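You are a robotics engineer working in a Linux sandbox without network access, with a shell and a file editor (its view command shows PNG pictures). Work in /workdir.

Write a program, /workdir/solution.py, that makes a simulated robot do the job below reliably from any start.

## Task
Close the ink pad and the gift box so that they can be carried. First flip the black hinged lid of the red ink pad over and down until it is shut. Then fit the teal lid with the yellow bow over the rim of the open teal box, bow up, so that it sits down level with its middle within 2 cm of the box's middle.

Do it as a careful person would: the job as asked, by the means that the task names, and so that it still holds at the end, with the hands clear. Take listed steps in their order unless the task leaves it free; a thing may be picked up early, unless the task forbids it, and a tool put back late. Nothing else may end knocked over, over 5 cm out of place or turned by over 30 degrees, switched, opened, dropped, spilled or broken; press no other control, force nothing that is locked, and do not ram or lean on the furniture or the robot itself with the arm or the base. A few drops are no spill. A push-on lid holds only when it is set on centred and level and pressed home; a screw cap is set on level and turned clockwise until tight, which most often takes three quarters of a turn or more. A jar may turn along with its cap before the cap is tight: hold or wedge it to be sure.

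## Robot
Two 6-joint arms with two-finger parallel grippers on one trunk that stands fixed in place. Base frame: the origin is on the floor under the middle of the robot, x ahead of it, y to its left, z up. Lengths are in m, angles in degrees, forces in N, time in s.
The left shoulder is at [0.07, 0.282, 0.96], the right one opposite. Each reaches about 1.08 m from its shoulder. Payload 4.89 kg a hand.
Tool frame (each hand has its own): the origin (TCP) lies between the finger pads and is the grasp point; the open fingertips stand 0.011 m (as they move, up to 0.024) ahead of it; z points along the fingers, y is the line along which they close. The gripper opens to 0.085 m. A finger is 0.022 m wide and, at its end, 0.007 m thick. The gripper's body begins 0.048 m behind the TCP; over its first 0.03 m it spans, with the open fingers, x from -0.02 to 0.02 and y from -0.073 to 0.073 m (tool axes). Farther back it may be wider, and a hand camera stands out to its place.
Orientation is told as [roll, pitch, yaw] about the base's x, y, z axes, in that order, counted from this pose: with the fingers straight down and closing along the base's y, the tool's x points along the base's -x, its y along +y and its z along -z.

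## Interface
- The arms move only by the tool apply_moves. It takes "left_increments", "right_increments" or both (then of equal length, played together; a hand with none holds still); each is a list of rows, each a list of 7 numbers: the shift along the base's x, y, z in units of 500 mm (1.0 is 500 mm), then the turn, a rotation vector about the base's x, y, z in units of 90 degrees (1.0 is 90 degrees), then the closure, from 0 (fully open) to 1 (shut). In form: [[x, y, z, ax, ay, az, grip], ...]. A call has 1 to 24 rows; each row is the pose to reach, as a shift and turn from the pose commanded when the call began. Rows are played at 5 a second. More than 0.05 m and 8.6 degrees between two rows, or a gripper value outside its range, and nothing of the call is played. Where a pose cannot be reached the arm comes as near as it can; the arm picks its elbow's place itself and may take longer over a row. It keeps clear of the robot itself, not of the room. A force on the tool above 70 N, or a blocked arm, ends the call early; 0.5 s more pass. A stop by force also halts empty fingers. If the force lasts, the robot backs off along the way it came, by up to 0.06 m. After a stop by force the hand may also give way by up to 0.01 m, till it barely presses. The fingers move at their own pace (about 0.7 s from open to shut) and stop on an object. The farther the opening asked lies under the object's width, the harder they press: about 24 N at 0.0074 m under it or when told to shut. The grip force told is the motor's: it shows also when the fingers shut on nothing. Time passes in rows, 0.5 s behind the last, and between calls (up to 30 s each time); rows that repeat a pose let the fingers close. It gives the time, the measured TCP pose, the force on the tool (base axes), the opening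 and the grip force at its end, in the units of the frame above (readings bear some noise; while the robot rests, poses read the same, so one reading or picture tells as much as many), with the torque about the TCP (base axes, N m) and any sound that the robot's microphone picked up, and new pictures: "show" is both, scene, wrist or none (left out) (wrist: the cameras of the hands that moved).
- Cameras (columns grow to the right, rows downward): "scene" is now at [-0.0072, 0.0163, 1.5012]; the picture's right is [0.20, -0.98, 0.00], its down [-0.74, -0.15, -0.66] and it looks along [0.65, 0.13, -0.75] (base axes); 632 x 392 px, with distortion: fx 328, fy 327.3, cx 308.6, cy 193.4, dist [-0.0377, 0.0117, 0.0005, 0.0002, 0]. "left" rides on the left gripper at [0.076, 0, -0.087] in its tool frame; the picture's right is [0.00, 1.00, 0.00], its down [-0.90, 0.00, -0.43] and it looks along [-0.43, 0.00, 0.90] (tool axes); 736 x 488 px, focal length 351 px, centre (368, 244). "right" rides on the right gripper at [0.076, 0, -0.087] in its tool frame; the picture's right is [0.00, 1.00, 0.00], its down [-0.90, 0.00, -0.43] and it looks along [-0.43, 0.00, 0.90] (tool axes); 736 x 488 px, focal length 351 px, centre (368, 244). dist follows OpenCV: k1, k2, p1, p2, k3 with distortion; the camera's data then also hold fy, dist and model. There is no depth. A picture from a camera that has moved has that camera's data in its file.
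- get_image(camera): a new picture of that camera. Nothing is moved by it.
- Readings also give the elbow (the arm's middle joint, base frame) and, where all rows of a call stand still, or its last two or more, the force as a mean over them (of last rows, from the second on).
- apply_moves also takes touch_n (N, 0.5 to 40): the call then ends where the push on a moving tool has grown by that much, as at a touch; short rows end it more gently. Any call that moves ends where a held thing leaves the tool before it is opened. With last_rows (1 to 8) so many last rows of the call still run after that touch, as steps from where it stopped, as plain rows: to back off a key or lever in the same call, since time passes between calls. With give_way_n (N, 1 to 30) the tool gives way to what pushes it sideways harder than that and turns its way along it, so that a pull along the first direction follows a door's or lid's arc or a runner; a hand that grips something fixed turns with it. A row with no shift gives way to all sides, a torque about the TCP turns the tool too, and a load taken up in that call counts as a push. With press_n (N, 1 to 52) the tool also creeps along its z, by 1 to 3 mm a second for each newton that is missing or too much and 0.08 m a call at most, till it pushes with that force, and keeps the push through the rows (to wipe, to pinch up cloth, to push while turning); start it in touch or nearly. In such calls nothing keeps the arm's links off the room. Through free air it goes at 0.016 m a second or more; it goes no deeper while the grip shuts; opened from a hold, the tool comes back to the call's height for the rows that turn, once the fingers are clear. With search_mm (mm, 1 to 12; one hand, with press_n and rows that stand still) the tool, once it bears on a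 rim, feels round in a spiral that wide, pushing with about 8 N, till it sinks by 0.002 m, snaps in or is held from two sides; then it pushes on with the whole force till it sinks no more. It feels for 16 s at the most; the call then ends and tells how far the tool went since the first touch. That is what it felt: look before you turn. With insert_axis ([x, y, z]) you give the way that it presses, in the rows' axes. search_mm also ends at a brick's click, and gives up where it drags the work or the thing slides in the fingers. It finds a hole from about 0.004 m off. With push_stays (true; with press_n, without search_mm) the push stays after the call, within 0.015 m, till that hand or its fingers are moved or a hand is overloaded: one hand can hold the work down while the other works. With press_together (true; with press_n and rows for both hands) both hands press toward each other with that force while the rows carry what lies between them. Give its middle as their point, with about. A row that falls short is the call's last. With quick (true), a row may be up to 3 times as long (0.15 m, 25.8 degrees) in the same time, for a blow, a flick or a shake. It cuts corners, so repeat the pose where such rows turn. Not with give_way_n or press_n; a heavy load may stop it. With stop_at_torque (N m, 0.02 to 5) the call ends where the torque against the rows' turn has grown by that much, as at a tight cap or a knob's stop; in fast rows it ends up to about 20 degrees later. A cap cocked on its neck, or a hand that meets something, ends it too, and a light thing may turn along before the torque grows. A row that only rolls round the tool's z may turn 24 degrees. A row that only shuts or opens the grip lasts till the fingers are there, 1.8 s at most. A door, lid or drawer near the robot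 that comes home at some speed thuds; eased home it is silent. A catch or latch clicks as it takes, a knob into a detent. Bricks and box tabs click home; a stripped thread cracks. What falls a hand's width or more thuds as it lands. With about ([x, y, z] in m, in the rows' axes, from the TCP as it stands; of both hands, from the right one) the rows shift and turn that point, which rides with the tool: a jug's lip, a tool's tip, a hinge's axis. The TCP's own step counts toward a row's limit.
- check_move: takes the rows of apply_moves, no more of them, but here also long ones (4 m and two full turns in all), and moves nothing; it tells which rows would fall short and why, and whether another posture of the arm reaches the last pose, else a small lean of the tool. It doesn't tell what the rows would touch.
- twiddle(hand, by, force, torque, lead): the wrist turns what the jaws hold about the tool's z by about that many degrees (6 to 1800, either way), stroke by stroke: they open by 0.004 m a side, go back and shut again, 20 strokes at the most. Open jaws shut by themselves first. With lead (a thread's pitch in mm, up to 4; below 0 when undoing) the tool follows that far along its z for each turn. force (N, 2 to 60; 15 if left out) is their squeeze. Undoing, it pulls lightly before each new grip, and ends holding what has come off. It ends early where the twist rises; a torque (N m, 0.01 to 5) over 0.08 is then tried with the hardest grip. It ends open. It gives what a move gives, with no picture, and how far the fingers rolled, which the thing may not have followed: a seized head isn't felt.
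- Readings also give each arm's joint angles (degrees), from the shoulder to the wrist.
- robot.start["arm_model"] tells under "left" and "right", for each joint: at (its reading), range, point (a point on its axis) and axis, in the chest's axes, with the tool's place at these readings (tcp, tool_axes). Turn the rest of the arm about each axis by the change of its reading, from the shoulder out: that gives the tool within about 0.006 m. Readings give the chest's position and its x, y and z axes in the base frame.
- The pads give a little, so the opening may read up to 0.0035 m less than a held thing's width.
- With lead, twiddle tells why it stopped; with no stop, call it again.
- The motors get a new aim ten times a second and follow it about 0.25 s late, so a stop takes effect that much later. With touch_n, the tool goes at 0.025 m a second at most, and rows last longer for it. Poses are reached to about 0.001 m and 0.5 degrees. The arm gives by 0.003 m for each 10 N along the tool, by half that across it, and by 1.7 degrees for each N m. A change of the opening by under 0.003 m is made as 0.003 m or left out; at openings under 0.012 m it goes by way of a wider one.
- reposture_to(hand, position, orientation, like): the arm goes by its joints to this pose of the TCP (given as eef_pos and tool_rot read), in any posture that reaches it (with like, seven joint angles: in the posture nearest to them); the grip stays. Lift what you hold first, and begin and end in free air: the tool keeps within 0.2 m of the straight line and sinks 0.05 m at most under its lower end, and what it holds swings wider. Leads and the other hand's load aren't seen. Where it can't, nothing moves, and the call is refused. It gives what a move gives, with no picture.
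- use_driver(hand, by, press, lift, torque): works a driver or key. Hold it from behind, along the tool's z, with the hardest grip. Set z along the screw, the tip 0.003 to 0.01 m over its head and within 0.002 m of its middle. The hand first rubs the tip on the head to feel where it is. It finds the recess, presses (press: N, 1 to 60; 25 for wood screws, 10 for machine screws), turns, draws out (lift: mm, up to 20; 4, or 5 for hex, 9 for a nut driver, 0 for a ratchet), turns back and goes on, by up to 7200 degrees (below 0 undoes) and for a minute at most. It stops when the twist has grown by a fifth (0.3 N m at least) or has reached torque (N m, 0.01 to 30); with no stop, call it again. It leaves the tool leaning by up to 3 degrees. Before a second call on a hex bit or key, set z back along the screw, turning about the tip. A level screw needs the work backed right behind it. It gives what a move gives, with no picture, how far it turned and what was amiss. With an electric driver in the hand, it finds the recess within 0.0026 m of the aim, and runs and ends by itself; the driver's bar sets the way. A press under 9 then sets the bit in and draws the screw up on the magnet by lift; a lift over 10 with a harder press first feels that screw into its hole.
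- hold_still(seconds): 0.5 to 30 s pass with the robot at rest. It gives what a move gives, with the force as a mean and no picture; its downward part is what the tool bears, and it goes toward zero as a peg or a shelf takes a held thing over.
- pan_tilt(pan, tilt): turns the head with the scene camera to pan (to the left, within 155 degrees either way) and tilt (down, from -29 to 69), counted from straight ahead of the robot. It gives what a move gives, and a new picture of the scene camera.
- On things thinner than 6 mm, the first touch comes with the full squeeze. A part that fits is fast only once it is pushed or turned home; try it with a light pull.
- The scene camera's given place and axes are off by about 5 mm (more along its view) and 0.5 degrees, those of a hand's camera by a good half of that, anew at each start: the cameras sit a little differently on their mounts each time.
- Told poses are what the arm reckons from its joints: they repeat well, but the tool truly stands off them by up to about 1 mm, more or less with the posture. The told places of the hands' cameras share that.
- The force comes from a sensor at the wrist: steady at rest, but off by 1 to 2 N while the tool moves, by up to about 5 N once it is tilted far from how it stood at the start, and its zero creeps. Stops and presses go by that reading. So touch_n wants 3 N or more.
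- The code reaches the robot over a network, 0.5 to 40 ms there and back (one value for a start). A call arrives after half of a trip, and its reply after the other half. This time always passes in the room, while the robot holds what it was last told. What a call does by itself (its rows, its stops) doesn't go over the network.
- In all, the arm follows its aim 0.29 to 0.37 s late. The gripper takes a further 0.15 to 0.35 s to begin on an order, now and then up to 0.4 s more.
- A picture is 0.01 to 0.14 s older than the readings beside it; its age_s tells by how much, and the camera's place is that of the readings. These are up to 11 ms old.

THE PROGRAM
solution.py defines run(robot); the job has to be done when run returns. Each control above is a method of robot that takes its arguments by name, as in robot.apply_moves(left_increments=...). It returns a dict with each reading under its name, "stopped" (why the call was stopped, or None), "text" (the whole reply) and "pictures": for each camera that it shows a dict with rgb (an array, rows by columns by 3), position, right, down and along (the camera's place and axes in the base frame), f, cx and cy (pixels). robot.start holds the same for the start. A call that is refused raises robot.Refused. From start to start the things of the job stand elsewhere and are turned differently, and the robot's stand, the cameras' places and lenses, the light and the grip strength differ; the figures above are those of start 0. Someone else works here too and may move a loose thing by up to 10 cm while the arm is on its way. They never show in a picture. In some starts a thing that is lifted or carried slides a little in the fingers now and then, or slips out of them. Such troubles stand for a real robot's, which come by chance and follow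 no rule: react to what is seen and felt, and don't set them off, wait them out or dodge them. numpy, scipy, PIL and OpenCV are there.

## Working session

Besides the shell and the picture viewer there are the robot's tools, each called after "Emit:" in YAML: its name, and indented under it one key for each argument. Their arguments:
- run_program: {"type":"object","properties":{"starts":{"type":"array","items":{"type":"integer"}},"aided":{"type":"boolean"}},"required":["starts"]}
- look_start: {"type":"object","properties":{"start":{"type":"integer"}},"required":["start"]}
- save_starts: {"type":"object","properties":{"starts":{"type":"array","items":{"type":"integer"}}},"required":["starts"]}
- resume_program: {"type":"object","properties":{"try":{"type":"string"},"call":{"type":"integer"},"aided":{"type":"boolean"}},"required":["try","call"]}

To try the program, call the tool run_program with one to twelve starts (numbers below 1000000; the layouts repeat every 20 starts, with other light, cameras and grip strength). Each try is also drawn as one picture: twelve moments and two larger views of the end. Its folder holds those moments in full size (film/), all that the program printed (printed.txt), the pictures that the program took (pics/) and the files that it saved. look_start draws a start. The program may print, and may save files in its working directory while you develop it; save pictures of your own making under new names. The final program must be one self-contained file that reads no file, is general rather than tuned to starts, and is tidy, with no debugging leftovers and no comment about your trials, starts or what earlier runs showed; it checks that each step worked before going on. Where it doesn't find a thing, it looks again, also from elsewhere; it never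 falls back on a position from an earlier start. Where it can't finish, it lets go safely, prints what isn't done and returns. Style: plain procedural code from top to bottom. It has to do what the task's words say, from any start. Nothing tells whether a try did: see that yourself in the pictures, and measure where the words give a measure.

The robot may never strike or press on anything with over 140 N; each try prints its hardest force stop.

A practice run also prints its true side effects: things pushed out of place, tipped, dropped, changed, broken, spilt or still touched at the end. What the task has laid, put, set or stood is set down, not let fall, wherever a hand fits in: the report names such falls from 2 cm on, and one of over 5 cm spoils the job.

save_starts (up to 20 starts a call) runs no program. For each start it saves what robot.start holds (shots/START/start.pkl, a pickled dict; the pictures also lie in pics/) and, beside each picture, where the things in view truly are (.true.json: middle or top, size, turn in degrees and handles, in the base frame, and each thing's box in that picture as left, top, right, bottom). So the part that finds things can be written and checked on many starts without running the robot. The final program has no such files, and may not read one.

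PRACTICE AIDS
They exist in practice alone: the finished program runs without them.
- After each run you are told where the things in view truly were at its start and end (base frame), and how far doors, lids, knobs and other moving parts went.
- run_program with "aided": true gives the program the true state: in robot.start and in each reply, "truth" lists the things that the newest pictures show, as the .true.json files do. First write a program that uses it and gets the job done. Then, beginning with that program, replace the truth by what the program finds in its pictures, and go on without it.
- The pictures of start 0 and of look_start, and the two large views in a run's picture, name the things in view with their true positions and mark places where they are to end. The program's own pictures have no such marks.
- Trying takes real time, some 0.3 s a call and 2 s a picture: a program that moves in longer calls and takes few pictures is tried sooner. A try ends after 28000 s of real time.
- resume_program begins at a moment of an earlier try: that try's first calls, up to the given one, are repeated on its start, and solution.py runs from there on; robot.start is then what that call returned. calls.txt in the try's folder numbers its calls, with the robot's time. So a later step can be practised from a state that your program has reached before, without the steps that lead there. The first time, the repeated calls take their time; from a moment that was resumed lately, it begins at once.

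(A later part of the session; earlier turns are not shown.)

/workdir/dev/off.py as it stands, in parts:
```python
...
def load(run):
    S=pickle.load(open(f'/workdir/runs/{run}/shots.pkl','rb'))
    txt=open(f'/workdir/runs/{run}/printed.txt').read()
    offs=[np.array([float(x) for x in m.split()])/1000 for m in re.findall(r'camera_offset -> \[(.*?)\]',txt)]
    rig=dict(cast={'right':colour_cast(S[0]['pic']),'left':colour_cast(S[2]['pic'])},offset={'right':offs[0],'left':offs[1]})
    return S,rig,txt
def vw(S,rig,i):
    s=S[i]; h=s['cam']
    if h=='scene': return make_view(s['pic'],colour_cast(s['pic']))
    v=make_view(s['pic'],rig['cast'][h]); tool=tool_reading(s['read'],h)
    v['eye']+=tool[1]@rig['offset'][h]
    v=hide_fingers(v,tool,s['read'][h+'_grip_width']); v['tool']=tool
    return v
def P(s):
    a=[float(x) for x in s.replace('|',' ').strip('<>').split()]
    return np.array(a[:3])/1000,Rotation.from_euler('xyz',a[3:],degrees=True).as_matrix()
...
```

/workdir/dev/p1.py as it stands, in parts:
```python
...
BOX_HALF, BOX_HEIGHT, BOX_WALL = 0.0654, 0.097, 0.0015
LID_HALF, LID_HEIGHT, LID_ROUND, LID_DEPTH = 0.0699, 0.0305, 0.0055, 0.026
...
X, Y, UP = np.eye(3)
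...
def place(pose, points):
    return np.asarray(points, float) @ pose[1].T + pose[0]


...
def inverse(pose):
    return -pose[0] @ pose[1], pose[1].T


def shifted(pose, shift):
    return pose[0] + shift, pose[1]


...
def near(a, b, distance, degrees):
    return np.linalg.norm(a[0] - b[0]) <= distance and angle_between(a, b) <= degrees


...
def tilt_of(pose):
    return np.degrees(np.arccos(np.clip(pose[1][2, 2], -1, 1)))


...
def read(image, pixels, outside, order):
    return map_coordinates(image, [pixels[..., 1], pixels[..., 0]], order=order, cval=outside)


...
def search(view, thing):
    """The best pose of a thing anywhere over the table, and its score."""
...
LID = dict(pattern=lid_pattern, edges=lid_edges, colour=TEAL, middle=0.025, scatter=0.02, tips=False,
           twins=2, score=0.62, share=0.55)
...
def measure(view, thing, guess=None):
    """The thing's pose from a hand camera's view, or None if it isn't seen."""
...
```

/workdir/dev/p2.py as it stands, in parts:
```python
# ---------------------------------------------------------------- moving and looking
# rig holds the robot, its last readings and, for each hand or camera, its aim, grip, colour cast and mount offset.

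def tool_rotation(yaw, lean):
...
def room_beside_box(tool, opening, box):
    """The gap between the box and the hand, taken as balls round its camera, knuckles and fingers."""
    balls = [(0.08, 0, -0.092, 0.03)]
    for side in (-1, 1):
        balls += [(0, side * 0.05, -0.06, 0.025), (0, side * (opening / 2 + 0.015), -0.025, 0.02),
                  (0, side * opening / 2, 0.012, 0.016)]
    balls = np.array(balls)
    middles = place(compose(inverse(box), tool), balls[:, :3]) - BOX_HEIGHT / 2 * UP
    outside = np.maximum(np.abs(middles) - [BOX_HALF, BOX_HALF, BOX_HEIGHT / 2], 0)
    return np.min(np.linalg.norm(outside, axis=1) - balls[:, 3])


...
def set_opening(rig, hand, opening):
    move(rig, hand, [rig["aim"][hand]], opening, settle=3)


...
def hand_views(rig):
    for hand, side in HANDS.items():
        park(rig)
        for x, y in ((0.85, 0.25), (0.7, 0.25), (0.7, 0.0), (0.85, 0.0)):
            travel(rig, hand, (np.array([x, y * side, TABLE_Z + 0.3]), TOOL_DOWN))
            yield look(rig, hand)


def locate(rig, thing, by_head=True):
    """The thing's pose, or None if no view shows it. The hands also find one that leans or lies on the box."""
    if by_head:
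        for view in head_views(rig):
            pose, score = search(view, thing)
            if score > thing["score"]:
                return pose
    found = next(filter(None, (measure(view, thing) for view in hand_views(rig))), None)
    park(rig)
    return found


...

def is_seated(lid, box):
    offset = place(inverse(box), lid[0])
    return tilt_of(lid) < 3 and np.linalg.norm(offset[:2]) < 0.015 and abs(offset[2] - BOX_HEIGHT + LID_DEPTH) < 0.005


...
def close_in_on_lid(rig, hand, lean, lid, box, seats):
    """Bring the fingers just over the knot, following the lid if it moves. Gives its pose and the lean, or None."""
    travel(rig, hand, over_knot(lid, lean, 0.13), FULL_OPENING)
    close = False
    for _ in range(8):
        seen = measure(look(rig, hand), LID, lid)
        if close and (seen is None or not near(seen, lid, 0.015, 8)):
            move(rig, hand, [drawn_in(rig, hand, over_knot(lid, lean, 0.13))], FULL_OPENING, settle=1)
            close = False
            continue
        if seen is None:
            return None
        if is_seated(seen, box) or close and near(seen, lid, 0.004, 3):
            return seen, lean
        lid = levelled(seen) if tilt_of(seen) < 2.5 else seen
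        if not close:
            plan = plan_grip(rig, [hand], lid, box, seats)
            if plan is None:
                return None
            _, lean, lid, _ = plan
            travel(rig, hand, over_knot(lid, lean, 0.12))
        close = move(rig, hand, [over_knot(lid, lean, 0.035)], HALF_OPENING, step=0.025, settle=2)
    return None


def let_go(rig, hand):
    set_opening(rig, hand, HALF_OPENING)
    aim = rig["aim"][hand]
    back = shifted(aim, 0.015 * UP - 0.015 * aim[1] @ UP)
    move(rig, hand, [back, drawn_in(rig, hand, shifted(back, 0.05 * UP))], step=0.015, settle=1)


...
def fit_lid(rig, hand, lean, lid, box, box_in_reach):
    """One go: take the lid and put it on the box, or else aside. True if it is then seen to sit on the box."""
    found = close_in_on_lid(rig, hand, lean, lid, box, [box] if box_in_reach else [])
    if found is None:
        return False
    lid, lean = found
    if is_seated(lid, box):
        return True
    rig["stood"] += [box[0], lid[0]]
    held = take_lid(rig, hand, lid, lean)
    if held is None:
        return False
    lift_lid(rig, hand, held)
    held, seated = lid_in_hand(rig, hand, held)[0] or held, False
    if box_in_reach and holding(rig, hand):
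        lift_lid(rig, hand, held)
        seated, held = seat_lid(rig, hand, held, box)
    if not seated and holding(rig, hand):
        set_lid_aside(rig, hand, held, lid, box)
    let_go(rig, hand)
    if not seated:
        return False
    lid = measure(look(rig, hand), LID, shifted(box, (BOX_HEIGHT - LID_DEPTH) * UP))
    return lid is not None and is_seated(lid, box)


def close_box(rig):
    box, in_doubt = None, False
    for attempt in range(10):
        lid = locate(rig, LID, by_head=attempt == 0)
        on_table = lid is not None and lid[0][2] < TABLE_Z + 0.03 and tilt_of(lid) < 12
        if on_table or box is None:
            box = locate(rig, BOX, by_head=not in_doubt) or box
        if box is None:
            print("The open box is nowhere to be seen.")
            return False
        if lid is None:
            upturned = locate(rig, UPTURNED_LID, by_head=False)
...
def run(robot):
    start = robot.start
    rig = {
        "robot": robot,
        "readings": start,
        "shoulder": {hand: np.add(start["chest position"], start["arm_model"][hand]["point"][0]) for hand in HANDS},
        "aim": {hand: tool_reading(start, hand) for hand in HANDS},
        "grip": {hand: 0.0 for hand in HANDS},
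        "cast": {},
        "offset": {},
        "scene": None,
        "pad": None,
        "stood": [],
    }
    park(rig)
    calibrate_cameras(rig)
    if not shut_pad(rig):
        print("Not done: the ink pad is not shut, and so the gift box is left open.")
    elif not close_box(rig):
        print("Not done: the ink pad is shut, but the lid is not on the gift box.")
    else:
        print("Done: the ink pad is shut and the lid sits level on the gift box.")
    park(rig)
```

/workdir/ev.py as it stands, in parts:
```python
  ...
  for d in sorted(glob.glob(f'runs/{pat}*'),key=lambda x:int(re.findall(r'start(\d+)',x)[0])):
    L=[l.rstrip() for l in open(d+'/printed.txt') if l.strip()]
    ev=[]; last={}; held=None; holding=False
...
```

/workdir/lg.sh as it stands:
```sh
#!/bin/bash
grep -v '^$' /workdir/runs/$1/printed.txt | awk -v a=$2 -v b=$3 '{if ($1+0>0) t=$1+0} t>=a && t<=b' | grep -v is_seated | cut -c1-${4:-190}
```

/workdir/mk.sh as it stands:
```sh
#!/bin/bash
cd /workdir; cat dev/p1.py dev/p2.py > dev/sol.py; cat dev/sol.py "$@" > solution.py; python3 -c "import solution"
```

Emit:
run_program:
  starts: [325,345,365,240,241,242,247,248,249,254,258,259]
  aided: true

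```text
start 325: the program ran to its end; ended at 96 s after 56 calls; force stops 0; side effects: none; picture: runs/024_start325/film.png
truly, at the start (base frame, m): ink pad lid middle [0.848, 0.19, 0.803], turned to 100.3 degrees (shut 0.0, open 180.0); box lid middle [0.769, -0.242, 0.786], turned -23.0 degrees; gift box middle [0.987, 0.15, 0.808], turned 82.0 degrees; ink pad middle [0.802, 0.19, 0.766], turned -90.0 degrees
truly, at the end (base frame, m): ink pad lid middle [0.8, 0.19, 0.773], turned to -0.0 degrees (shut 0.0, open 180.0); box lid middle [0.987, 0.149, 0.857], turned -8.0 degrees; gift box middle [0.988, 0.148, 0.808], turned 82.0 degrees
truly, parts that move: ink pad lid turns from 0 (shut) to 180 (open) degrees: 100.3 at the start, -0 to 100.3 on the way, -0 at the end; orange envelope end turns from 0 (shut) to 70 (open) degrees: -0.6 at the start, -0.6 to -0.6 on the way, -0.6 at the end; orange envelope end turns from 0 (shut) to 70 (open) degrees: 0.1 at the start, 0.1 to 0.1 on the way, 0.1 at the end; orange envelope end turns from 0 (shut) to 70 (open) degrees: -0.6 at the start, -0.6 to -0.6 on the way, -0.6 at the end; orange envelope flap turns from 0 (shut) to 178 (open) degrees: -0 at the start, -0 to -0 on the way, -0 at the end; green envelope end turns from 0 (shut) to 70 (open) degrees: 0.1 at the start, 0.1 to 0.1 on the way, 0.1 at the end; green envelope end turns from 0 (shut) to 70 (open) degrees: -0.6 at the start, -0.6 to -0.6 on the way, -0.6 at the end; green envelope end turns from 0 (shut) to 70 (open) degrees: 0.1 at the start, 0.1 to 0.1 on the way, 0.1 at the end

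start 345: the program ran to its end; ended at 94 s after 52 calls; force stops 0; side effects: none; picture: runs/024_start345/film.png
truly, at the start (base frame, m): ink pad lid middle [0.848, 0.19, 0.803], turned to 100.3 degrees (shut 0.0, open 180.0); box lid middle [0.769, -0.242, 0.786], turned -23.0 degrees; gift box middle [0.987, 0.15, 0.808], turned 82.0 degrees; ink pad middle [0.802, 0.19, 0.766], turned -90.0 degrees
truly, at the end (base frame, m): ink pad lid middle [0.8, 0.19, 0.773], turned to -0.0 degrees (shut 0.0, open 180.0); box lid middle [1.044, 0.132, 0.857], turned -8.0 degrees; gift box middle [1.044, 0.132, 0.808], turned 82.0 degrees
truly, parts that move: ink pad lid turns from 0 (shut) to 180 (open) degrees: 100.3 at the start, -0 to 100.3 on the way, -0 at the end; orange envelope end turns from 0 (shut) to 70 (open) degrees: -0.6 at the start, -0.6 to -0.6 on the way, -0.6 at the end; orange envelope end turns from 0 (shut) to 70 (open) degrees: 0.1 at the start, 0.1 to 0.1 on the way, 0.1 at the end; orange envelope flap turns from 0 (shut) to 178 (open) degrees: -0 at the start, -0 to -0 on the way, -0 at the end; green envelope end turns from 0 (shut) to 70 (open) degrees: 0.1 at the start, -0.6 to 0.1 on the way, -0.6 at the end; orange envelope end turns from 0 (shut) to 70 (open) degrees: -0.6 at the start, -0.6 to -0.6 on the way, -0.6 at the end; green envelope end turns from 0 (shut) to 70 (open) degrees: 0.1 at the start, 0.1 to 0.1 on the way, 0.1 at the end; green envelope end turns from 0 (shut) to 70 (open) degrees: -0.6 at the start, -0.6 to -0.6 on the way, -0.6 at the end

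start 365: the program ran to its end; ended at 93 s after 52 calls; force stops 0; side effects: none; picture: runs/024_start365/film.png
truly, at the start (base frame, m): ink pad lid middle [0.848, 0.19, 0.803], turned to 100.3 degrees (shut 0.0, open 180.0); box lid middle [0.769, -0.242, 0.786], turned -23.0 degrees; gift box middle [0.987, 0.15, 0.808], turned 82.0 degrees; ink pad middle [0.802, 0.19, 0.766], turned -90.0 degrees; craft glue nozzle middle [0.943, 0.328, 0.772], turned -20.0 degrees; craft glue bottle middle [0.928, 0.285, 0.772], turned -20.0 degrees; quilled triangle middle [0.971, 0.493, 0.762], turned -90.0 degrees; green envelope end middle [0.946, -0.229, 0.76], turned to 0.1 degrees (shut 0.0, open 70.0); orange envelope end middle [1.001, 0.424, 0.76], turned to 0.1 degrees (shut 0.0, open 70.0); gift envelope middle [1.0, 0.35, 0.76], turned -91.0 degrees
truly, at the end (base frame, m): ink pad lid middle [0.8, 0.19, 0.773], turned to -0.0 degrees (shut 0.0, open 180.0); box lid middle [0.986, 0.149, 0.857], turned -8.0 degrees; gift box middle [0.987, 0.149, 0.808], turned 82.0 degrees
truly, parts that move: ink pad lid turns from 0 (shut) to 180 (open) degrees: 100.3 at the start, -0 to 100.3 on the way, -0 at the end; green envelope end turns from 0 (shut) to 70 (open) degrees: 0.1 at the start, 0.1 to 0.1 on the way, 0.1 at the end; orange envelope end turns from 0 (shut) to 70 (open) degrees: 0.1 at the start, -0.6 to 0.1 on the way, -0.6 at the end; orange envelope end turns from 0 (shut) to 70 (open) degrees: -0.6 at the start, -0.6 to -0.6 on the way, -0.6 at the end; orange envelope end turns from 0 (shut) to 70 (open) degrees: 0.1 at the start, 0.1 to 0.1 on the way, 0.1 at the end; orange envelope flap turns from 0 (shut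) to 178 (open) degrees: -0 at the start, -0 to -0 on the way, -0 at the end; green envelope end turns from 0 (shut) to 70 (open) degrees: 0.1 at the start, 0.1 to 0.1 on the way, 0.1 at the end; green envelope end turns from 0 (shut) to 70 (open) degrees: -0.6 at the start, -0.6 to -0.6 on the way, -0.6 at the end

start 240: the program ran to its end; ended at 100 s after 57 calls; force stops 0; side effects: none; picture: runs/024_start240/film.png
truly, at the start (base frame, m): ink pad lid middle [0.848, 0.19, 0.803], turned to 100.3 degrees (shut 0.0, open 180.0); box lid middle [0.746, -0.231, 0.786], turned 16.0 degrees; gift box middle [0.714, 0.018, 0.808], turned -162.0 degrees; ink pad middle [0.802, 0.19, 0.766], turned -90.0 degrees; craft glue bottle middle [0.928, 0.285, 0.772], turned -20.0 degrees; craft glue nozzle middle [0.943, 0.328, 0.772], turned -20.0 degrees; quilled triangle middle [0.971, 0.493, 0.762], turned -90.0 degrees; gift envelope middle [1.0, 0.35, 0.76], turned -91.0 degrees; orange envelope end middle [0.999, 0.276, 0.761], turned to -0.6 degrees (shut 0.0, open 70.0); orange envelope end middle [1.001, 0.424, 0.76], turned to 0.1 degrees (shut 0.0, open 70.0)
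truly, at the end (base frame, m): ink pad lid middle [0.8, 0.19, 0.773], turned to -0.0 degrees (shut 0.0, open 180.0); box lid middle [0.713, 0.017, 0.857], turned 19.0 degrees; gift box middle [0.713, 0.018, 0.808], turned -161.0 degrees
truly, parts that move: ink pad lid turns from 0 (shut) to 180 (open) degrees: 100.3 at the start, -0 to 100.3 on the way, -0 at the end; orange envelope end turns from 0 (shut) to 70 (open) degrees: -0.6 at the start, -0.6 to -0.6 on the way, -0.6 at the end; orange envelope end turns from 0 (shut) to 70 (open) degrees: 0.1 at the start, 0.1 to 0.1 on the way, 0.1 at the end; orange envelope end turns from 0 (shut) to 70 (open) degrees: -0.6 at the start, -0.6 to -0.6 on the way, -0.6 at the end; orange envelope flap turns from 0 (shut) to 178 (open) degrees: -0 at the start, -0 to -0 on the way, -0 at the end; green envelope end turns from 0 (shut) to 70 (open) degrees: 0.1 at the start, 0.1 to 0.1 on the way, 0.1 at the end; green envelope end turns from 0 (shut) to 70 (open) degrees: 0.1 at the start, 0.1 to 0.1 on the way, 0.1 at the end; green envelope end turns from 0 (shut) to 70 (open) degrees: -0.6 at the start, -0.6 to -0.6 on the way, -0.6 at the end

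start 241: the program ran to its end; ended at 95 s after 57 calls; force stops 0; side effects: none; picture: runs/024_start241/film.png
truly, at the start (base frame, m): ink pad lid middle [0.848, 0.14, 0.803], turned to 100.3 degrees (shut 0.0, open 180.0); box lid middle [0.731, -0.306, 0.786], turned -79.0 degrees; gift box middle [0.736, -0.099, 0.808], turned -10.0 degrees; ink pad middle [0.802, 0.14, 0.766], turned -90.0 degrees; craft glue nozzle middle [0.943, 0.278, 0.772], turned -20.0 degrees; craft glue bottle middle [0.928, 0.235, 0.772], turned -20.0 degrees; quilled triangle middle [0.971, 0.443, 0.762], turned -90.0 degrees; orange envelope end middle [1.001, 0.374, 0.76], turned to 0.1 degrees (shut 0.0, open 70.0); gift envelope middle [1.0, 0.3, 0.76], turned -91.0 degrees; orange envelope end middle [0.999, 0.226, 0.761], turned to -0.6 degrees (shut 0.0, open 70.0); green envelope end middle [0.946, -0.279, 0.76], turned to 0.1 degrees (shut 0.0, open 70.0); orange envelope flap middle [0.999, 0.216, 0.76], turned to -0.0 degrees (shut 0.0, open 178.0); quilled coil middle [1.048, 0.324, 0.762], turned -90.0 degrees
truly, at the end (base frame, m): ink pad lid middle [0.8, 0.14, 0.773], turned to -0.0 degrees (shut 0.0, open 180.0); box lid middle [0.735, -0.099, 0.857], turned -10.0 degrees; gift box middle [0.736, -0.099, 0.808], turned -10.0 degrees
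truly, parts that move: ink pad lid turns from 0 (shut) to 180 (open) degrees: 100.3 at the start, -0 to 100.3 on the way, -0 at the end; orange envelope end turns from 0 (shut) to 70 (open) degrees: 0.1 at the start, 0.1 to 0.1 on the way, 0.1 at the end; orange envelope end turns from 0 (shut) to 70 (open) degrees: -0.6 at the start, -0.6 to -0.6 on the way, -0.6 at the end; green envelope end turns from 0 (shut) to 70 (open) degrees: 0.1 at the start, 0.1 to 0.1 on the way, 0.1 at the end; orange envelope flap turns from 0 (shut) to 178 (open) degrees: -0 at the start, -0 to -0 on the way, -0 at the end; orange envelope end turns from 0 (shut) to 70 (open) degrees: -0.6 at the start, -0.6 to -0.6 on the way, -0.6 at the end; green envelope end turns from 0 (shut) to 70 (open) degrees: 0.1 at the start, 0.1 to 0.1 on the way, 0.1 at the end; green envelope end turns from 0 (shut) to 70 (open) degrees: -0.6 at the start, -0.6 to -0.6 on the way, -0.6 at the end

start 242: the program ran to its end; ended at 92 s after 52 calls; force stops 0; side effects: none; picture: runs/024_start242/film.png
truly, at the start (base frame, m): ink pad lid middle [0.898, 0.19, 0.803], turned to 100.3 degrees (shut 0.0, open 180.0); box lid middle [0.807, -0.192, 0.786], turned 56.0 degrees; gift box middle [0.797, 0.038, 0.808], turned -92.0 degrees
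truly, at the end (base frame, m): ink pad lid middle [0.85, 0.19, 0.773], turned to -0.0 degrees (shut 0.0, open 180.0); box lid middle [0.795, 0.037, 0.857], turned -2.0 degrees; gift box middle [0.796, 0.038, 0.808], turned -92.0 degrees
truly, parts that move: ink pad lid turns from 0 (shut) to 180 (open) degrees: 100.3 at the start, -0 to 100.3 on the way, -0 at the end; orange envelope end turns from 0 (shut) to 70 (open) degrees: -0.6 at the start, -0.6 to -0.6 on the way, -0.6 at the end; orange envelope end turns from 0 (shut) to 70 (open) degrees: 0.1 at the start, 0.1 to 0.1 on the way, 0.1 at the end; orange envelope end turns from 0 (shut) to 70 (open) degrees: -0.6 at the start, -0.6 to -0.6 on the way, -0.6 at the end; orange envelope flap turns from 0 (shut) to 178 (open) degrees: -0 at the start, -0 to -0 on the way, -0 at the end; green envelope end turns from 0 (shut) to 70 (open) degrees: 0.1 at the start, 0.1 to 0.1 on the way, 0.1 at the end; green envelope end turns from 0 (shut) to 70 (open) degrees: 0.1 at the start, 0.1 to 0.1 on the way, 0.1 at the end; green envelope end turns from 0 (shut) to 70 (open) degrees: -0.6 at the start, -0.6 to -0.6 on the way, -0.6 at the end

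start 247: the program ran to its end; ended at 99 s after 57 calls; force stops 0; side effects: none; picture: runs/024_start247/film.png
truly, at the start (base frame, m): ink pad lid middle [0.898, 0.24, 0.803], turned to 100.3 degrees (shut 0.0, open 180.0); box lid middle [0.789, -0.217, 0.786], turned 158.0 degrees; gift box middle [0.847, 0.009, 0.808], turned 140.0 degrees; ink pad middle [0.852, 0.24, 0.766], turned -90.0 degrees; craft glue bottle middle [0.978, 0.335, 0.772], turned -20.0 degrees
truly, at the end (base frame, m): ink pad lid middle [0.85, 0.24, 0.773], turned to -0.0 degrees (shut 0.0, open 180.0); box lid middle [0.846, 0.008, 0.857], turned -130.0 degrees; gift box middle [0.847, 0.009, 0.808], turned 140.0 degrees
truly, parts that move: ink pad lid turns from 0 (shut) to 180 (open) degrees: 100.3 at the start, -0 to 100.3 on the way, -0 at the end; orange envelope end turns from 0 (shut) to 70 (open) degrees: -0.6 at the start, -0.6 to -0.6 on the way, -0.6 at the end; orange envelope end turns from 0 (shut) to 70 (open) degrees: 0.1 at the start, 0.1 to 0.1 on the way, 0.1 at the end; orange envelope flap turns from 0 (shut) to 178 (open) degrees: -0 at the start, -0 to -0 on the way, -0 at the end; orange envelope end turns from 0 (shut) to 70 (open) degrees: -0.6 at the start, -0.6 to -0.6 on the way, -0.6 at the end; green envelope end turns from 0 (shut) to 70 (open) degrees: 0.1 at the start, 0.1 to 0.1 on the way, 0.1 at the end; green envelope end turns from 0 (shut) to 70 (open) degrees: -0.6 at the start, -0.6 to -0.6 on the way, -0.6 at the end

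start 248: the program ran to its end; ended at 91 s after 52 calls; force stops 0; side effects: none; picture: runs/024_start248/film.png
truly, at the start (base frame, m): ink pad lid middle [0.898, 0.19, 0.803], turned to 100.3 degrees (shut 0.0, open 180.0); box lid middle [0.755, -0.166, 0.786], turned -95.0 degrees; gift box middle [0.788, 0.03, 0.808], turned 172.0 degrees
truly, at the end (base frame, m): ink pad lid middle [0.85, 0.19, 0.773], turned to -0.0 degrees (shut 0.0, open 180.0); box lid middle [0.787, 0.029, 0.857], turned 172.0 degrees; gift box middle [0.787, 0.03, 0.808], turned 172.0 degrees
truly, parts that move: ink pad lid turns from 0 (shut) to 180 (open) degrees: 100.3 at the start, -0 to 100.3 on the way, -0 at the end; orange envelope end turns from 0 (shut) to 70 (open) degrees: -0.6 at the start, -0.6 to -0.6 on the way, -0.6 at the end; orange envelope end turns from 0 (shut) to 70 (open) degrees: 0.1 at the start, 0.1 to 0.1 on the way, 0.1 at the end; orange envelope end turns from 0 (shut) to 70 (open) degrees: -0.6 at the start, -0.6 to -0.6 on the way, -0.6 at the end; orange envelope flap turns from 0 (shut) to 178 (open) degrees: -0 at the start, -0 to -0 on the way, -0 at the end; green envelope end turns from 0 (shut) to 70 (open) degrees: 0.1 at the start, 0.1 to 0.1 on the way, 0.1 at the end; green envelope end turns from 0 (shut) to 70 (open) degrees: 0.1 at the start, 0.1 to 0.1 on the way, 0.1 at the end; green envelope end turns from 0 (shut) to 70 (open) degrees: -0.6 at the start, -0.6 to -0.6 on the way, -0.6 at the end

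start 249: the program ran to its end; ended at 103 s after 57 calls; force stops 0; side effects: none; picture: runs/024_start249/film.png
truly, at the start (base frame, m): ink pad lid middle [0.848, 0.24, 0.803], turned to 100.3 degrees (shut 0.0, open 180.0); box lid middle [0.697, -0.231, 0.786], turned 97.0 degrees; gift box middle [0.792, 0.051, 0.808], turned 56.0 degrees; ink pad middle [0.802, 0.24, 0.766], turned -90.0 degrees; craft glue bottle middle [0.928, 0.335, 0.772], turned -20.0 degrees
truly, at the end (base frame, m): ink pad lid middle [0.8, 0.24, 0.773], turned to -0.0 degrees (shut 0.0, open 180.0); box lid middle [0.792, 0.049, 0.857], turned -124.0 degrees; gift box middle [0.793, 0.05, 0.808], turned 56.0 degrees
truly, parts that move: ink pad lid turns from 0 (shut) to 180 (open) degrees: 100.3 at the start, -0 to 100.3 on the way, -0 at the end; orange envelope end turns from 0 (shut) to 70 (open) degrees: -0.6 at the start, -0.6 to -0.6 on the way, -0.6 at the end; orange envelope end turns from 0 (shut) to 70 (open) degrees: 0.1 at the start, 0.1 to 0.1 on the way, 0.1 at the end; orange envelope flap turns from 0 (shut) to 178 (open) degrees: -0 at the start, -0 to -0 on the way, -0 at the end; green envelope end turns from 0 (shut) to 70 (open) degrees: 0.1 at the start, 0.1 to 0.1 on the way, 0.1 at the end; green envelope end turns from 0 (shut) to 70 (open) degrees: 0.1 at the start, 0.1 to 0.1 on the way, 0.1 at the end; green envelope end turns from 0 (shut) to 70 (open) degrees: -0.6 at the start, -0.6 to -0.6 on the way, -0.6 at the end; orange envelope end turns from 0 (shut) to 70 (open) degrees: -0.6 at the start, -0.6 to -0.6 on the way, -0.6 at the end

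start 254: the program ran to its end; ended at 88 s after 52 calls; force stops 0; side effects: none; picture: runs/024_start254/film.png
truly, at the start (base frame, m): ink pad lid middle [0.848, 0.14, 0.803], turned to 100.3 degrees (shut 0.0, open 180.0); box lid middle [0.788, -0.325, 0.786], turned -72.0 degrees; gift box middle [0.694, -0.072, 0.808], turned -15.0 degrees; ink pad middle [0.802, 0.14, 0.766], turned -90.0 degrees
truly, at the end (base frame, m): ink pad lid middle [0.8, 0.14, 0.773], turned to -0.0 degrees (shut 0.0, open 180.0); box lid middle [0.693, -0.072, 0.857], turned -15.0 degrees; gift box middle [0.694, -0.072, 0.808], turned -15.0 degrees
truly, parts that move: ink pad lid turns from 0 (shut) to 180 (open) degrees: 100.3 at the start, -0 to 100.3 on the way, -0 at the end; orange envelope flap turns from 0 (shut) to 178 (open) degrees: -0 at the start, -0 to -0 on the way, -0 at the end; orange envelope end turns from 0 (shut) to 70 (open) degrees: -0.6 at the start, -0.6 to -0.6 on the way, -0.6 at the end; orange envelope end turns from 0 (shut) to 70 (open) degrees: 0.1 at the start, 0.1 to 0.1 on the way, 0.1 at the end; orange envelope end turns from 0 (shut) to 70 (open) degrees: -0.6 at the start, -0.6 to -0.6 on the way, -0.6 at the end; green envelope end turns from 0 (shut) to 70 (open) degrees: 0.1 at the start, 0.1 to 0.1 on the way, 0.1 at the end; green envelope end turns from 0 (shut) to 70 (open) degrees: 0.1 at the start, 0.1 to 0.1 on the way, 0.1 at the end; green envelope end turns from 0 (shut) to 70 (open) degrees: -0.6 at the start, -0.6 to -0.6 on the way, -0.6 at the end

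start 258: the program ran to its end; ended at 87 s after 52 calls; force stops 0; side effects: none; picture: runs/024_start258/film.png
truly, at the start (base frame, m): ink pad lid middle [0.848, 0.24, 0.803], turned to 100.3 degrees (shut 0.0, open 180.0); box lid middle [0.78, -0.224, 0.786], turned 41.0 degrees; gift box middle [0.729, -0.015, 0.808], turned 9.0 degrees; ink pad middle [0.802, 0.24, 0.766], turned -90.0 degrees; craft glue bottle middle [0.928, 0.335, 0.772], turned -20.0 degrees; craft glue nozzle middle [0.944, 0.378, 0.772], turned -20.0 degrees; green envelope end middle [0.946, -0.179, 0.76], turned to 0.1 degrees (shut 0.0, open 70.0); quilled triangle middle [0.971, 0.543, 0.762], turned -90.0 degrees
truly, at the end (base frame, m): ink pad lid middle [0.8, 0.24, 0.773], turned to -0.0 degrees (shut 0.0, open 180.0); box lid middle [0.729, -0.016, 0.857], turned 9.0 degrees; gift box middle [0.729, -0.015, 0.808], turned 9.0 degrees
truly, parts that move: ink pad lid turns from 0 (shut) to 180 (open) degrees: 100.3 at the start, -0 to 100.3 on the way, -0 at the end; green envelope end turns from 0 (shut) to 70 (open) degrees: 0.1 at the start, 0.1 to 0.1 on the way, 0.1 at the end; orange envelope end turns from 0 (shut) to 70 (open) degrees: -0.6 at the start, -0.6 to -0.6 on the way, -0.6 at the end; orange envelope end turns from 0 (shut) to 70 (open) degrees: 0.1 at the start, 0.1 to 0.1 on the way, 0.1 at the end; orange envelope flap turns from 0 (shut) to 178 (open) degrees: -0 at the start, -0 to -0 on the way, -0 at the end; orange envelope end turns from 0 (shut) to 70 (open) degrees: -0.6 at the start, -0.6 to -0.6 on the way, -0.6 at the end; green envelope end turns from 0 (shut) to 70 (open) degrees: 0.1 at the start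, 0.1 to 0.1 on the way, 0.1 at the end; green envelope end turns from 0 (shut) to 70 (open) degrees: -0.6 at the start, -0.6 to -0.6 on the way, -0.6 at the end

start 259: the program ran to its end; ended at 103 s after 58 calls; force stops 0; side effects: none; picture: runs/024_start259/film.png
truly, at the start (base frame, m): ink pad lid middle [0.848, 0.19, 0.803], turned to 100.3 degrees (shut 0.0, open 180.0); box lid middle [0.685, -0.149, 0.786], turned 89.0 degrees; gift box middle [0.874, -0.055, 0.808], turned 17.0 degrees; ink pad middle [0.802, 0.19, 0.766], turned -90.0 degrees
truly, at the end (base frame, m): ink pad lid middle [0.8, 0.19, 0.773], turned to -0.0 degrees (shut 0.0, open 180.0); box lid middle [0.873, -0.054, 0.857], turned -163.0 degrees; gift box middle [0.874, -0.054, 0.808], turned 17.0 degrees
truly, parts that move: ink pad lid turns from 0 (shut) to 180 (open) degrees: 100.3 at the start, -0 to 100.3 on the way, -0 at the end; orange envelope end turns from 0 (shut) to 70 (open) degrees: -0.6 at the start, -0.6 to -0.6 on the way, -0.6 at the end; orange envelope end turns from 0 (shut) to 70 (open) degrees: 0.1 at the start, 0.1 to 0.1 on the way, 0.1 at the end; orange envelope flap turns from 0 (shut) to 178 (open) degrees: -0 at the start, -0 to -0 on the way, -0 at the end; orange envelope end turns from 0 (shut) to 70 (open) degrees: -0.6 at the start, -0.6 to -0.6 on the way, -0.6 at the end; green envelope end turns from 0 (shut) to 70 (open) degrees: 0.1 at the start, 0.1 to 0.1 on the way, 0.1 at the end; green envelope end turns from 0 (shut) to 70 (open) degrees: -0.6 at the start, -0.6 to -0.6 on the way, -0.6 at the end; green envelope end turns from 0 (shut) to 70 (open) degrees: 0.1 at the start, 0.1 to 0.1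 on the way, 0.1 at the end
```

```bash
cd /workdir; N=900 python3 ev.py 024
```

```text
024_start240 Done: th 58.7:box lid->([0.825, -0.27, 0.786], 14.0, 0) 87.8:touch
024_start241 Done: th 57.5:box lid->([0.811, -0.313, 0.786], -76.0, 0) 84.5:touch
024_start242 Done: th 79.6:touch
024_start247 Done: th 59.1:box lid->([0.86, -0.18, 0.786], 156.0, 0) 87.0:touch
024_start248 Done: th 79.4:touch
024_start249 Done: th 61.4:box lid->([0.764, -0.179, 0.786], 98.0, 0) 81.4:slide[ 0. -0. -1.  1.  2. -2.] 91.0:touch
024_start254 Done: th 68.2:slide[ 2.  1.  5. -0.  1.  1.] 77.5:touch
024_start258 Done: th 76.3:touch
024_start259 Done: th 57.7:box lid->([0.722, -0.228, 0.786], 93.0, 0)
024_start325 Done: th 72.1:slide[ 2.  0. -1.  0.  3.  0.]
024_start345 Done: th 25.5:gift box->([1.044, 0.133, 0.808], 82.0, 0) 81.9:touch
024_start365 Done: th 80.8:touch
```

```bash
cd /workdir && python3 - <<'E'
s=open('dev/p2.py').read()
def rep(a,b):
    global s
    assert s.count(a)==1,a
    s=s.replace(a,b)
rep("(0, side * opening / 2, 0.012, 0.016)]","(0, side * opening / 2, 0.008, 0.015)]")
rep("if is_seated(seen, box) or close and near(seen, lid, 0.004, 3):","if close and near(seen, lid, 0.004, 3):")
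rep("""    if is_seated(lid, box):
        return True
    rig["stood"]""","""    if rig["lid_pressed"] and is_seated(lid, box):
        return True
    rig["stood"]""")
rep("""    let_go(rig, hand)
    if not seated:
        return False
""","""    let_go(rig, hand)
    rig["lid_pressed"] = seated
    if not seated:
        return False
""")
rep("""        "stood": [],
""","""        "stood": [],
        "lid_pressed": False,
""")
rep("""# rig holds the robot, its last readings and, for each hand or camera, its aim, grip, colour cast and mount offset.
""","""# rig holds the robot, its last readings and, for each hand, its aim, grip and its camera's tint and mount offset;
# also the head's last view, the pad's pose, where box and lid have stood and whether the lid has been pressed on.
""")
open('dev/p2.py','w').write(s)
E
cat > dev/force4.py <<'E'

# ---- development: lid left on the box as if it had slipped into place; then a failed last look
_seat=seat_lid; _nd=[0]
def seat_lid(rig,hand,held,box):
    _nd[0]+=1; r=_seat(rig,hand,held,box)
    if _nd[0]>1: return r
    set_opening(rig,hand,0.04); return False,r[1]
_fit=fit_lid; _nf=[0]
def fit_lid(*a,**k):
    r=_fit(*a,**k); _nf[0]+=bool(r); return r and _nf[0]>1
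E
./mk.sh dev/shim.py dev/force4.py
```

```text
(no output)
```

Emit:
run_program:
  starts: [385,250,251,252]
  aided: true

```text
start 385: the program ran to its end; ended at 178 s after 88 calls; force stops 0; side effects: none; picture: runs/025_start385/film.png
truly, at the start (base frame, m): ink pad lid middle [0.848, 0.19, 0.803], turned to 100.3 degrees (shut 0.0, open 180.0); box lid middle [0.769, -0.242, 0.786], turned -23.0 degrees; gift box middle [0.987, 0.15, 0.808], turned 82.0 degrees; ink pad middle [0.802, 0.19, 0.766], turned -90.0 degrees
truly, at the end (base frame, m): ink pad lid middle [0.8, 0.19, 0.773], turned to -0.0 degrees (shut 0.0, open 180.0); box lid middle [0.987, 0.146, 0.857], turned -8.0 degrees; gift box middle [0.987, 0.147, 0.808], turned 82.0 degrees
truly, parts that move: ink pad lid turns from 0 (shut) to 180 (open) degrees: 100.3 at the start, -0 to 100.3 on the way, -0 at the end; orange envelope end turns from 0 (shut) to 70 (open) degrees: -0.6 at the start, -0.6 to -0.6 on the way, -0.6 at the end; orange envelope end turns from 0 (shut) to 70 (open) degrees: 0.1 at the start, 0.1 to 0.1 on the way, 0.1 at the end; orange envelope flap turns from 0 (shut) to 178 (open) degrees: -0 at the start, -0 to -0 on the way, -0 at the end; green envelope end turns from 0 (shut) to 70 (open) degrees: 0.1 at the start, 0.1 to 0.1 on the way, 0.1 at the end; orange envelope end turns from 0 (shut) to 70 (open) degrees: -0.6 at the start, -0.6 to -0.6 on the way, -0.6 at the end; green envelope end turns from 0 (shut) to 70 (open) degrees: 0.1 at the start, 0.1 to 0.1 on the way, 0.1 at the end; green envelope end turns from 0 (shut) to 70 (open) degrees: -0.6 at the start, -0.6 to -0.6 on the way, -0.6 at the end

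start 250: the program ran to its end; ended at 209 s after 105 calls; force stops 0; side effects: none; picture: runs/025_start250/film.png
truly, at the start (base frame, m): ink pad lid middle [0.898, 0.24, 0.803], turned to 100.3 degrees (shut 0.0, open 180.0); box lid middle [0.848, -0.148, 0.786], turned 133.0 degrees; gift box middle [0.896, 0.07, 0.808], turned 120.0 degrees; ink pad middle [0.852, 0.24, 0.766], turned -90.0 degrees; craft glue bottle middle [0.978, 0.335, 0.772], turned -20.0 degrees; craft glue nozzle middle [0.994, 0.378, 0.772], turned -20.0 degrees; green envelope end middle [0.996, -0.179, 0.76], turned to 0.1 degrees (shut 0.0, open 70.0)
truly, at the end (base frame, m): ink pad lid middle [0.85, 0.24, 0.773], turned to -0.0 degrees (shut 0.0, open 180.0); box lid middle [0.894, 0.07, 0.857], turned 121.0 degrees; gift box middle [0.895, 0.07, 0.808], turned 120.0 degrees
truly, parts that move: ink pad lid turns from 0 (shut) to 180 (open) degrees: 100.3 at the start, -0 to 100.3 on the way, -0 at the end; green envelope end turns from 0 (shut) to 70 (open) degrees: 0.1 at the start, 0.1 to 0.1 on the way, 0.1 at the end; orange envelope end turns from 0 (shut) to 70 (open) degrees: -0.6 at the start, -0.6 to -0.6 on the way, -0.6 at the end; orange envelope end turns from 0 (shut) to 70 (open) degrees: 0.1 at the start, 0.1 to 0.1 on the way, 0.1 at the end; orange envelope end turns from 0 (shut) to 70 (open) degrees: -0.6 at the start, -0.6 to -0.6 on the way, -0.6 at the end; orange envelope flap turns from 0 (shut) to 178 (open) degrees: -0 at the start, -0 to -0 on the way, -0 at the end; green envelope end turns from 0 (shut) to 70 (open) degrees: 0.1 at the start, 0.1 to 0.1 on the way, 0.1 at the end; green envelope end turns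 from 0 (shut) to 70 (open) degrees: -0.6 at the start, -0.6 to -0.6 on the way, -0.6 at the end

start 251: the program ran to its end; ended at 231 s after 122 calls; force stops 0; side effects: none; picture: runs/025_start251/film.png
truly, at the start (base frame, m): ink pad lid middle [0.898, 0.19, 0.803], turned to 100.3 degrees (shut 0.0, open 180.0); box lid middle [0.84, -0.253, 0.786], turned -136.0 degrees; gift box middle [0.838, 0.015, 0.808], turned 50.0 degrees
truly, at the end (base frame, m): ink pad lid middle [0.85, 0.19, 0.773], turned to -0.0 degrees (shut 0.0, open 180.0); box lid middle [0.837, 0.014, 0.857], turned -129.0 degrees; gift box middle [0.838, 0.014, 0.808], turned 50.0 degrees
truly, parts that move: ink pad lid turns from 0 (shut) to 180 (open) degrees: 100.3 at the start, -0 to 100.3 on the way, -0 at the end; orange envelope end turns from 0 (shut) to 70 (open) degrees: -0.6 at the start, -0.6 to -0.6 on the way, -0.6 at the end; orange envelope end turns from 0 (shut) to 70 (open) degrees: 0.1 at the start, 0.1 to 0.1 on the way, 0.1 at the end; orange envelope flap turns from 0 (shut) to 178 (open) degrees: -0 at the start, -0 to -0 on the way, -0 at the end; green envelope end turns from 0 (shut) to 70 (open) degrees: 0.1 at the start, 0.1 to 0.1 on the way, 0.1 at the end; green envelope end turns from 0 (shut) to 70 (open) degrees: 0.1 at the start, 0.1 to 0.1 on the way, 0.1 at the end; orange envelope end turns from 0 (shut) to 70 (open) degrees: -0.6 at the start, -0.6 to -0.6 on the way, -0.6 at the end; green envelope end turns from 0 (shut) to 70 (open) degrees: -0.6 at the start, -0.6 to -0.6 on the way, -0.6 at the end

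start 252: the program ran to its end; ended at 116 s after 58 calls; force stops 0; side effects: none; picture: runs/025_start252/film.png
truly, at the start (base frame, m): ink pad lid middle [0.848, 0.19, 0.803], turned to 100.3 degrees (shut 0.0, open 180.0); box lid middle [0.729, -0.211, 0.786], turned -168.0 degrees; gift box middle [0.908, -0.058, 0.808], turned 179.0 degrees; ink pad middle [0.802, 0.19, 0.766], turned -90.0 degrees; craft glue bottle middle [0.928, 0.285, 0.772], turned -20.0 degrees; craft glue nozzle middle [0.943, 0.328, 0.772], turned -20.0 degrees; orange envelope end middle [0.999, 0.276, 0.761], turned to -0.6 degrees (shut 0.0, open 70.0); gift envelope middle [1.0, 0.35, 0.76], turned -91.0 degrees; orange envelope end middle [1.001, 0.424, 0.76], turned to 0.1 degrees (shut 0.0, open 70.0); quilled coil middle [1.048, 0.374, 0.762], turned -90.0 degrees; quilled triangle middle [1.054, 0.366, 0.762], turned -90.0 degrees; quilled triangle middle [1.056, 0.348, 0.763], turned -90.0 degrees
truly, at the end (base frame, m): ink pad lid middle [0.8, 0.19, 0.773], turned to -0.0 degrees (shut 0.0, open 180.0); box lid middle [0.907, -0.057, 0.857], turned 179.0 degrees; gift box middle [0.908, -0.057, 0.808], turned 179.0 degrees
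truly, parts that move: ink pad lid turns from 0 (shut) to 180 (open) degrees: 100.3 at the start, -0 to 100.3 on the way, -0 at the end; orange envelope end turns from 0 (shut) to 70 (open) degrees: -0.6 at the start, -0.6 to -0.6 on the way, -0.6 at the end; orange envelope end turns from 0 (shut) to 70 (open) degrees: 0.1 at the start, 0.1 to 0.1 on the way, 0.1 at the end; orange envelope flap turns from 0 (shut) to 178 (open) degrees: -0 at the start, -0 to -0 on the way, -0 at the end; orange envelope end turns from 0 (shut) to 70 (open) degrees: -0.6 at the start, -0.6 to -0.6 on the way, -0.6 at the end; green envelope end turns from 0 (shut) to 70 (open) degrees: 0.1 at the start, 0.1 to 0.1 on the way, 0.1 at the end; green envelope end turns from 0 (shut) to 70 (open) degrees: -0.6 at the start, -0.6 to -0.6 on the way, -0.6 at the end
```

```bash
cd /workdir; N=900 python3 ev.py 025; grep -H "^The\|^No\|seat_lid" runs/025*/printed.txt | sed 's/printed.txt//' | cut -c6-80
```

```text
025_start250 Done: th 82.3:touch 129.2:slide[ -7.   1.   1.  -2. -10.  -0.]
025_start251 Done: th 186.4:touch
025_start252 Not done 
025_start385 Not done 83.0:touch
025_start250/: 82.3 seat_lid -> (True,<18.0 -0.8 56.3|4.1 25.1 8.4>) 
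025_start250/:The lid is not on the box yet; looking again.
025_start250/:144.8 seat_lid -> (True,<9.3 -1.1 54.3|2.2 15.3 7.3>) 
025_start250/:The lid is not on the box yet; looking again.
025_start251/: 77.4 seat_lid -> (True,<11.8 -0.7 57.0|2.1 15.1 7.7>) 
025_start251/:The lid is not on the box yet; looking again.
025_start251/:186.4 seat_lid -> (True,<12.4 -0.7 56.7|2.4 15.3 7.9>) 
025_start251/:The lid is not on the box yet; looking again.
025_start252/: 82.0 seat_lid -> (True,<12.0 -0.3 57.0|1.8 15.4 7.5>) 
025_start252/:The lid is not on the box yet; looking again.
025_start252/:No hand can get at the lid's bow.
025_start252/:Not done: the ink pad is shut, but the lid is not on the gift
025_start385/: 83.0 seat_lid -> (True,<23.8 -0.7 52.1|5.3 33.9 8.9>) 
025_start385/:The lid is not on the box yet; looking again.
025_start385/:The box's lid is nowhere to be seen.
025_start385/:Not done: the ink pad is shut, but the lid is not on the gift
```

```bash
cd /workdir && ./lg.sh 025_start252 85 200 130 | grep -v " pic "; echo; ./lg.sh 025_start385 85 135 130 | grep -v " pic " | tail -13;  echo; ./lg.sh 025_start251 85 165 130 | grep -v " pic \|search"
```

```text
100.7 search LID -> (<941.8 0.7 760.0|0.0 0.0 -179.5>,0.726) 
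100.7 search . -> (<908.1 -52.8 819.2|12.3 2.5 1.8>,0.927) 
100.7 measure LID -> <907.6 -55.3 822.2|9.7 2.5 2.4> ((0.28,75),(0.67,91))
106.3 plan_grip -> None 
106.3 plan_grip -> None 
110.5 search LID -> (<940.6 0.3 760.0|0.0 0.0 0.4>,0.727) 
110.5 search . -> (<908.1 -52.6 818.5|11.9 1.8 1.4>,0.926) 
110.5 measure LID -> <907.8 -54.9 821.9|9.5 2.2 2.2> ((0.28,75),(0.663,89))
116.0 plan_grip -> None 
116.0 plan_grip -> None 
No hand can get at the lid's bow.
Not done: the ink pad is shut, but the lid is not on the gift box.

110.8 measure LID -> None 
120.9 search LID -> (<1046.4 109.8 760.0|0.0 0.0 173.4>,0.729) 
120.9 search . -> (<1045.1 109.5 771.6|7.4 18.6 178.9>,0.858) 
120.9 measure LID -> None ((0.087,46),(0.204,49))
124.7 search LID -> (<1085.3 112.3 760.0|0.0 0.0 171.9>,0.75) 
124.7 search . -> (<871.9 162.2 786.3|-29.9 68.5 -44.0>,0.919) 
124.7 measure LID -> None ((0.208,53))
128.8 search LID -> (<1083.8 190.4 760.0|0.0 0.0 -7.6>,0.744) 
128.8 search . -> (<1081.3 188.4 758.3|11.1 -12.9 2.0>,0.827) 
128.8 measure LID -> None ((0.111,36),(0.436,39))
131.8 search LID -> (<1056.2 165.9 760.0|0.0 0.0 -7.3>,0.681) 
131.8 search . -> (<1053.1 177.0 765.7|11.2 -18.4 -4.1>,0.811) 
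131.8 measure LID -> None ((0.333,39),(0.525,40))

 94.4 measure LID -> None ((0.208,72),(0.355,76))
 98.0 measure LID -> <863.3 64.1 788.6|-1.9 -6.9 48.6> ((0.313,67),(0.651,63))
111.5 measure BOX -> None ((0,64))
114.0 measure BOX -> None ((0,38))
117.0 measure BOX -> None ((0,63))
119.2 measure BOX -> None ((0.143,77))
128.2 measure BOX -> None ((0,63))
131.1 measure BOX -> None ((0,82))
134.3 measure BOX -> None ((0,63))
136.4 measure BOX -> None ((0.227,66))
141.4 plan_grip -> None 
141.4 plan_grip -> None 
145.4 measure LID -> None ((0.222,72),(0.442,77))
149.4 measure LID -> None ((0.394,66),(0.508,61))
153.8 measure LID -> <839.8 17.5 826.1|-6.3 -0.8 47.6> ((0.258,62),(0.762,80))
159.8 plan_grip -> (right,15,<839.8 17.5 826.1|-6.3 -0.8 47.6>,<839.5 15.7 759.5|0.1 -1.0 50.3>) 
164.8 measure LID -> <839.6 14.2 828.7|-1.3 -0.4 50.2> ((0.929,112),(0.938,112))
164.8 plan_grip -> (right,15,<839.6 14.2 828.7|0.0 0.0 50.2>,<839.5 15.7 759.5|0.1 -1.0 50.3>) 
```

```bash
cd /workdir && python3 - <<'E'
s=open('dev/p2.py').read()
def rep(a,b):
    global s
    assert s.count(a)==1,a
    s=s.replace(a,b)
rep("def locate(rig, thing, by_head=True):","def locate(rig, thing, by_head, guess=None):")
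rep("(measure(view, thing) for view in hand_views(rig))","(measure(view, thing, guess) for view in hand_views(rig))")
rep('''def is_seated(lid, box):
    offset = place(inverse(box), lid[0])
    return tilt_of(lid) < 3 and np.linalg.norm(offset[:2]) < 0.015 and abs(offset[2] - BOX_HEIGHT + LID_DEPTH) < 0.005
''','''def lid_on(box):
    return shifted(box, (BOX_HEIGHT - LID_DEPTH) * UP)


def is_seated(lid, box):
    offset = lid[0] - lid_on(box)[0]
    return tilt_of(lid) < 3 and np.linalg.norm(offset[:2]) < 0.015 and abs(offset[2]) < 0.005
''')
rep("LID, shifted(box, (BOX_HEIGHT - LID_DEPTH) * UP))","LID, lid_on(box))")
rep("locate(rig, LID, by_head=attempt == 0)","locate(rig, LID, by_head=attempt == 0, guess=box and lid_on(box))")
open('dev/p2.py','w').write(s)
E
./mk.sh dev/shim.py dev/force4.py
cat > dev/t6.py <<'E'
import os; os.environ['OMP_NUM_THREADS']=os.environ['OPENBLAS_NUM_THREADS']='1'
import sys,glob; sys.path.insert(0,'/workdir/dev')
from off import *
from multiprocessing import Pool
cv2.setNumThreads(1)
def job(run):
    try: S,rig,txt=load(run)
    except Exception as e: return ''
    T={}; o=[]; done=set(); m=re.search(r'survey_box -> <(.*?)>',txt)
    if not m: return ''
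    box=P(m.group(1)); last=None
    for i,s in enumerate(S):
        for t in s['truth'] or []: T[t['name']]=t
        if s['cam']=='scene': continue
        p=s['read'][s['cam']+'_eef_pos']
        if abs(p[2]-1.06)>0.003 or p[0]<0.6 or max(map(abs,s['read'][s['cam']+'_tool_rot']))>1: continue
        L=T['box lid']; key=(s['cam'][0],round(p[0],1),round(p[1],2),tuple(np.round(L['centre'],2)))
        if key in done: continue
        done.add(key); v=vw(S,rig,i); r=[]
        if last!=key[3]: o.append('\n   [z%.3f t%s]'%(L['centre'][2],L.get('tilt'))); last=key[3]
        for g in (None,lid_on(box)):
            b=measure(v,LID,g); r.append('-' if b is None else '%d,%d'%(1000*np.linalg.norm(place(b,0.026*UP)-L['centre']),abs(tilt_of(b)-(L.get('tilt') or 0))))
        o.append('>'.join(r) if r[0]!=r[1] else r[0])
    return run+' '+' '.join(o)
if __name__=='__main__':
    runs=[d.split('/')[-1] for p in sys.argv[1:] for d in sorted(glob.glob(f'/workdir/runs/{p}*'))]
    print('\n'.join(Pool(2).map(job,runs,1)))
E
time timeout 560 python3 dev/t6.py 025 020 014
```

```text
025_start250 
   [z0.857 t0] ->1,0 ->11,1 ->3,0 4,2>2,0 
   [z0.857 t0] - - ->2,1 -
025_start251 
   [z0.857 t0] ->2,0 65,6>2,0 7,6>2,1 3,1>2,1 ->3,0 ->1,0 5,5>6,1 4,0>3,1
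025_start252 
   [z0.857 t0] 6,2>3,0
025_start385 
   [z0.857 t0] - - 84,11>3,0 ->3,0 ->1,0 29,3>8,1 ->13,5 ->2,0 -
020_start200 
   [z0.828 t45] 4,1 
   [z0.027 t160] - - - - - - - -
020_start201 
   [z0.869 t12] ->11,9 4,0>3,0 
   [z0.878 t19] 1,0>8,2 0,0>7,1
020_start202 
   [z0.786 t0] 2,1 
   [z0.828 t45] - - - 20,7 10,1
020_start207 
   [z0.876 t20] - ->14,1 
   [z0.880 t18] - - 4,0
020_start208 
   [z0.879 t18] ->27,16 ->34,3 2,0>3,1 
   [z0.841 t41] - - 18,4 - 5,0 
   [z0.828 t45] - - 7,3 11,0
020_start209 
   [z0.879 t18] ->21,3 48,2>16,0 
   [z0.838 t37] - - 49,9
020_start265 
   [z0.786 t0] 0,0
020_start285 
   [z0.786 t0] 3,0
014_start27 
   [z0.828 t45] 1,0 
   [z0.828 t45] 7,3
014_start31 
   [z0.828 t45] 2,0 
   [z0.828 t45] 3,2
014_start33 
   [z0.841 t40] 4,3 
   [z0.840 t39] 3,1
014_start34 
   [z0.787 t160] - - - - - - - -
014_start35 
   [z0.841 t41] 5,4 
   [z0.828 t45] 4,0
014_start36 
   [z0.786 t180] - - - - - - - -
014_start38 
   [z0.786 t180] - - - - - - - -
014_start39 
   [z0.828 t45] 3,0 
   [z0.828 t46] 2,0 2,0
real	1m35.747s
user	3m1.821s
sys	0m4.403s
```

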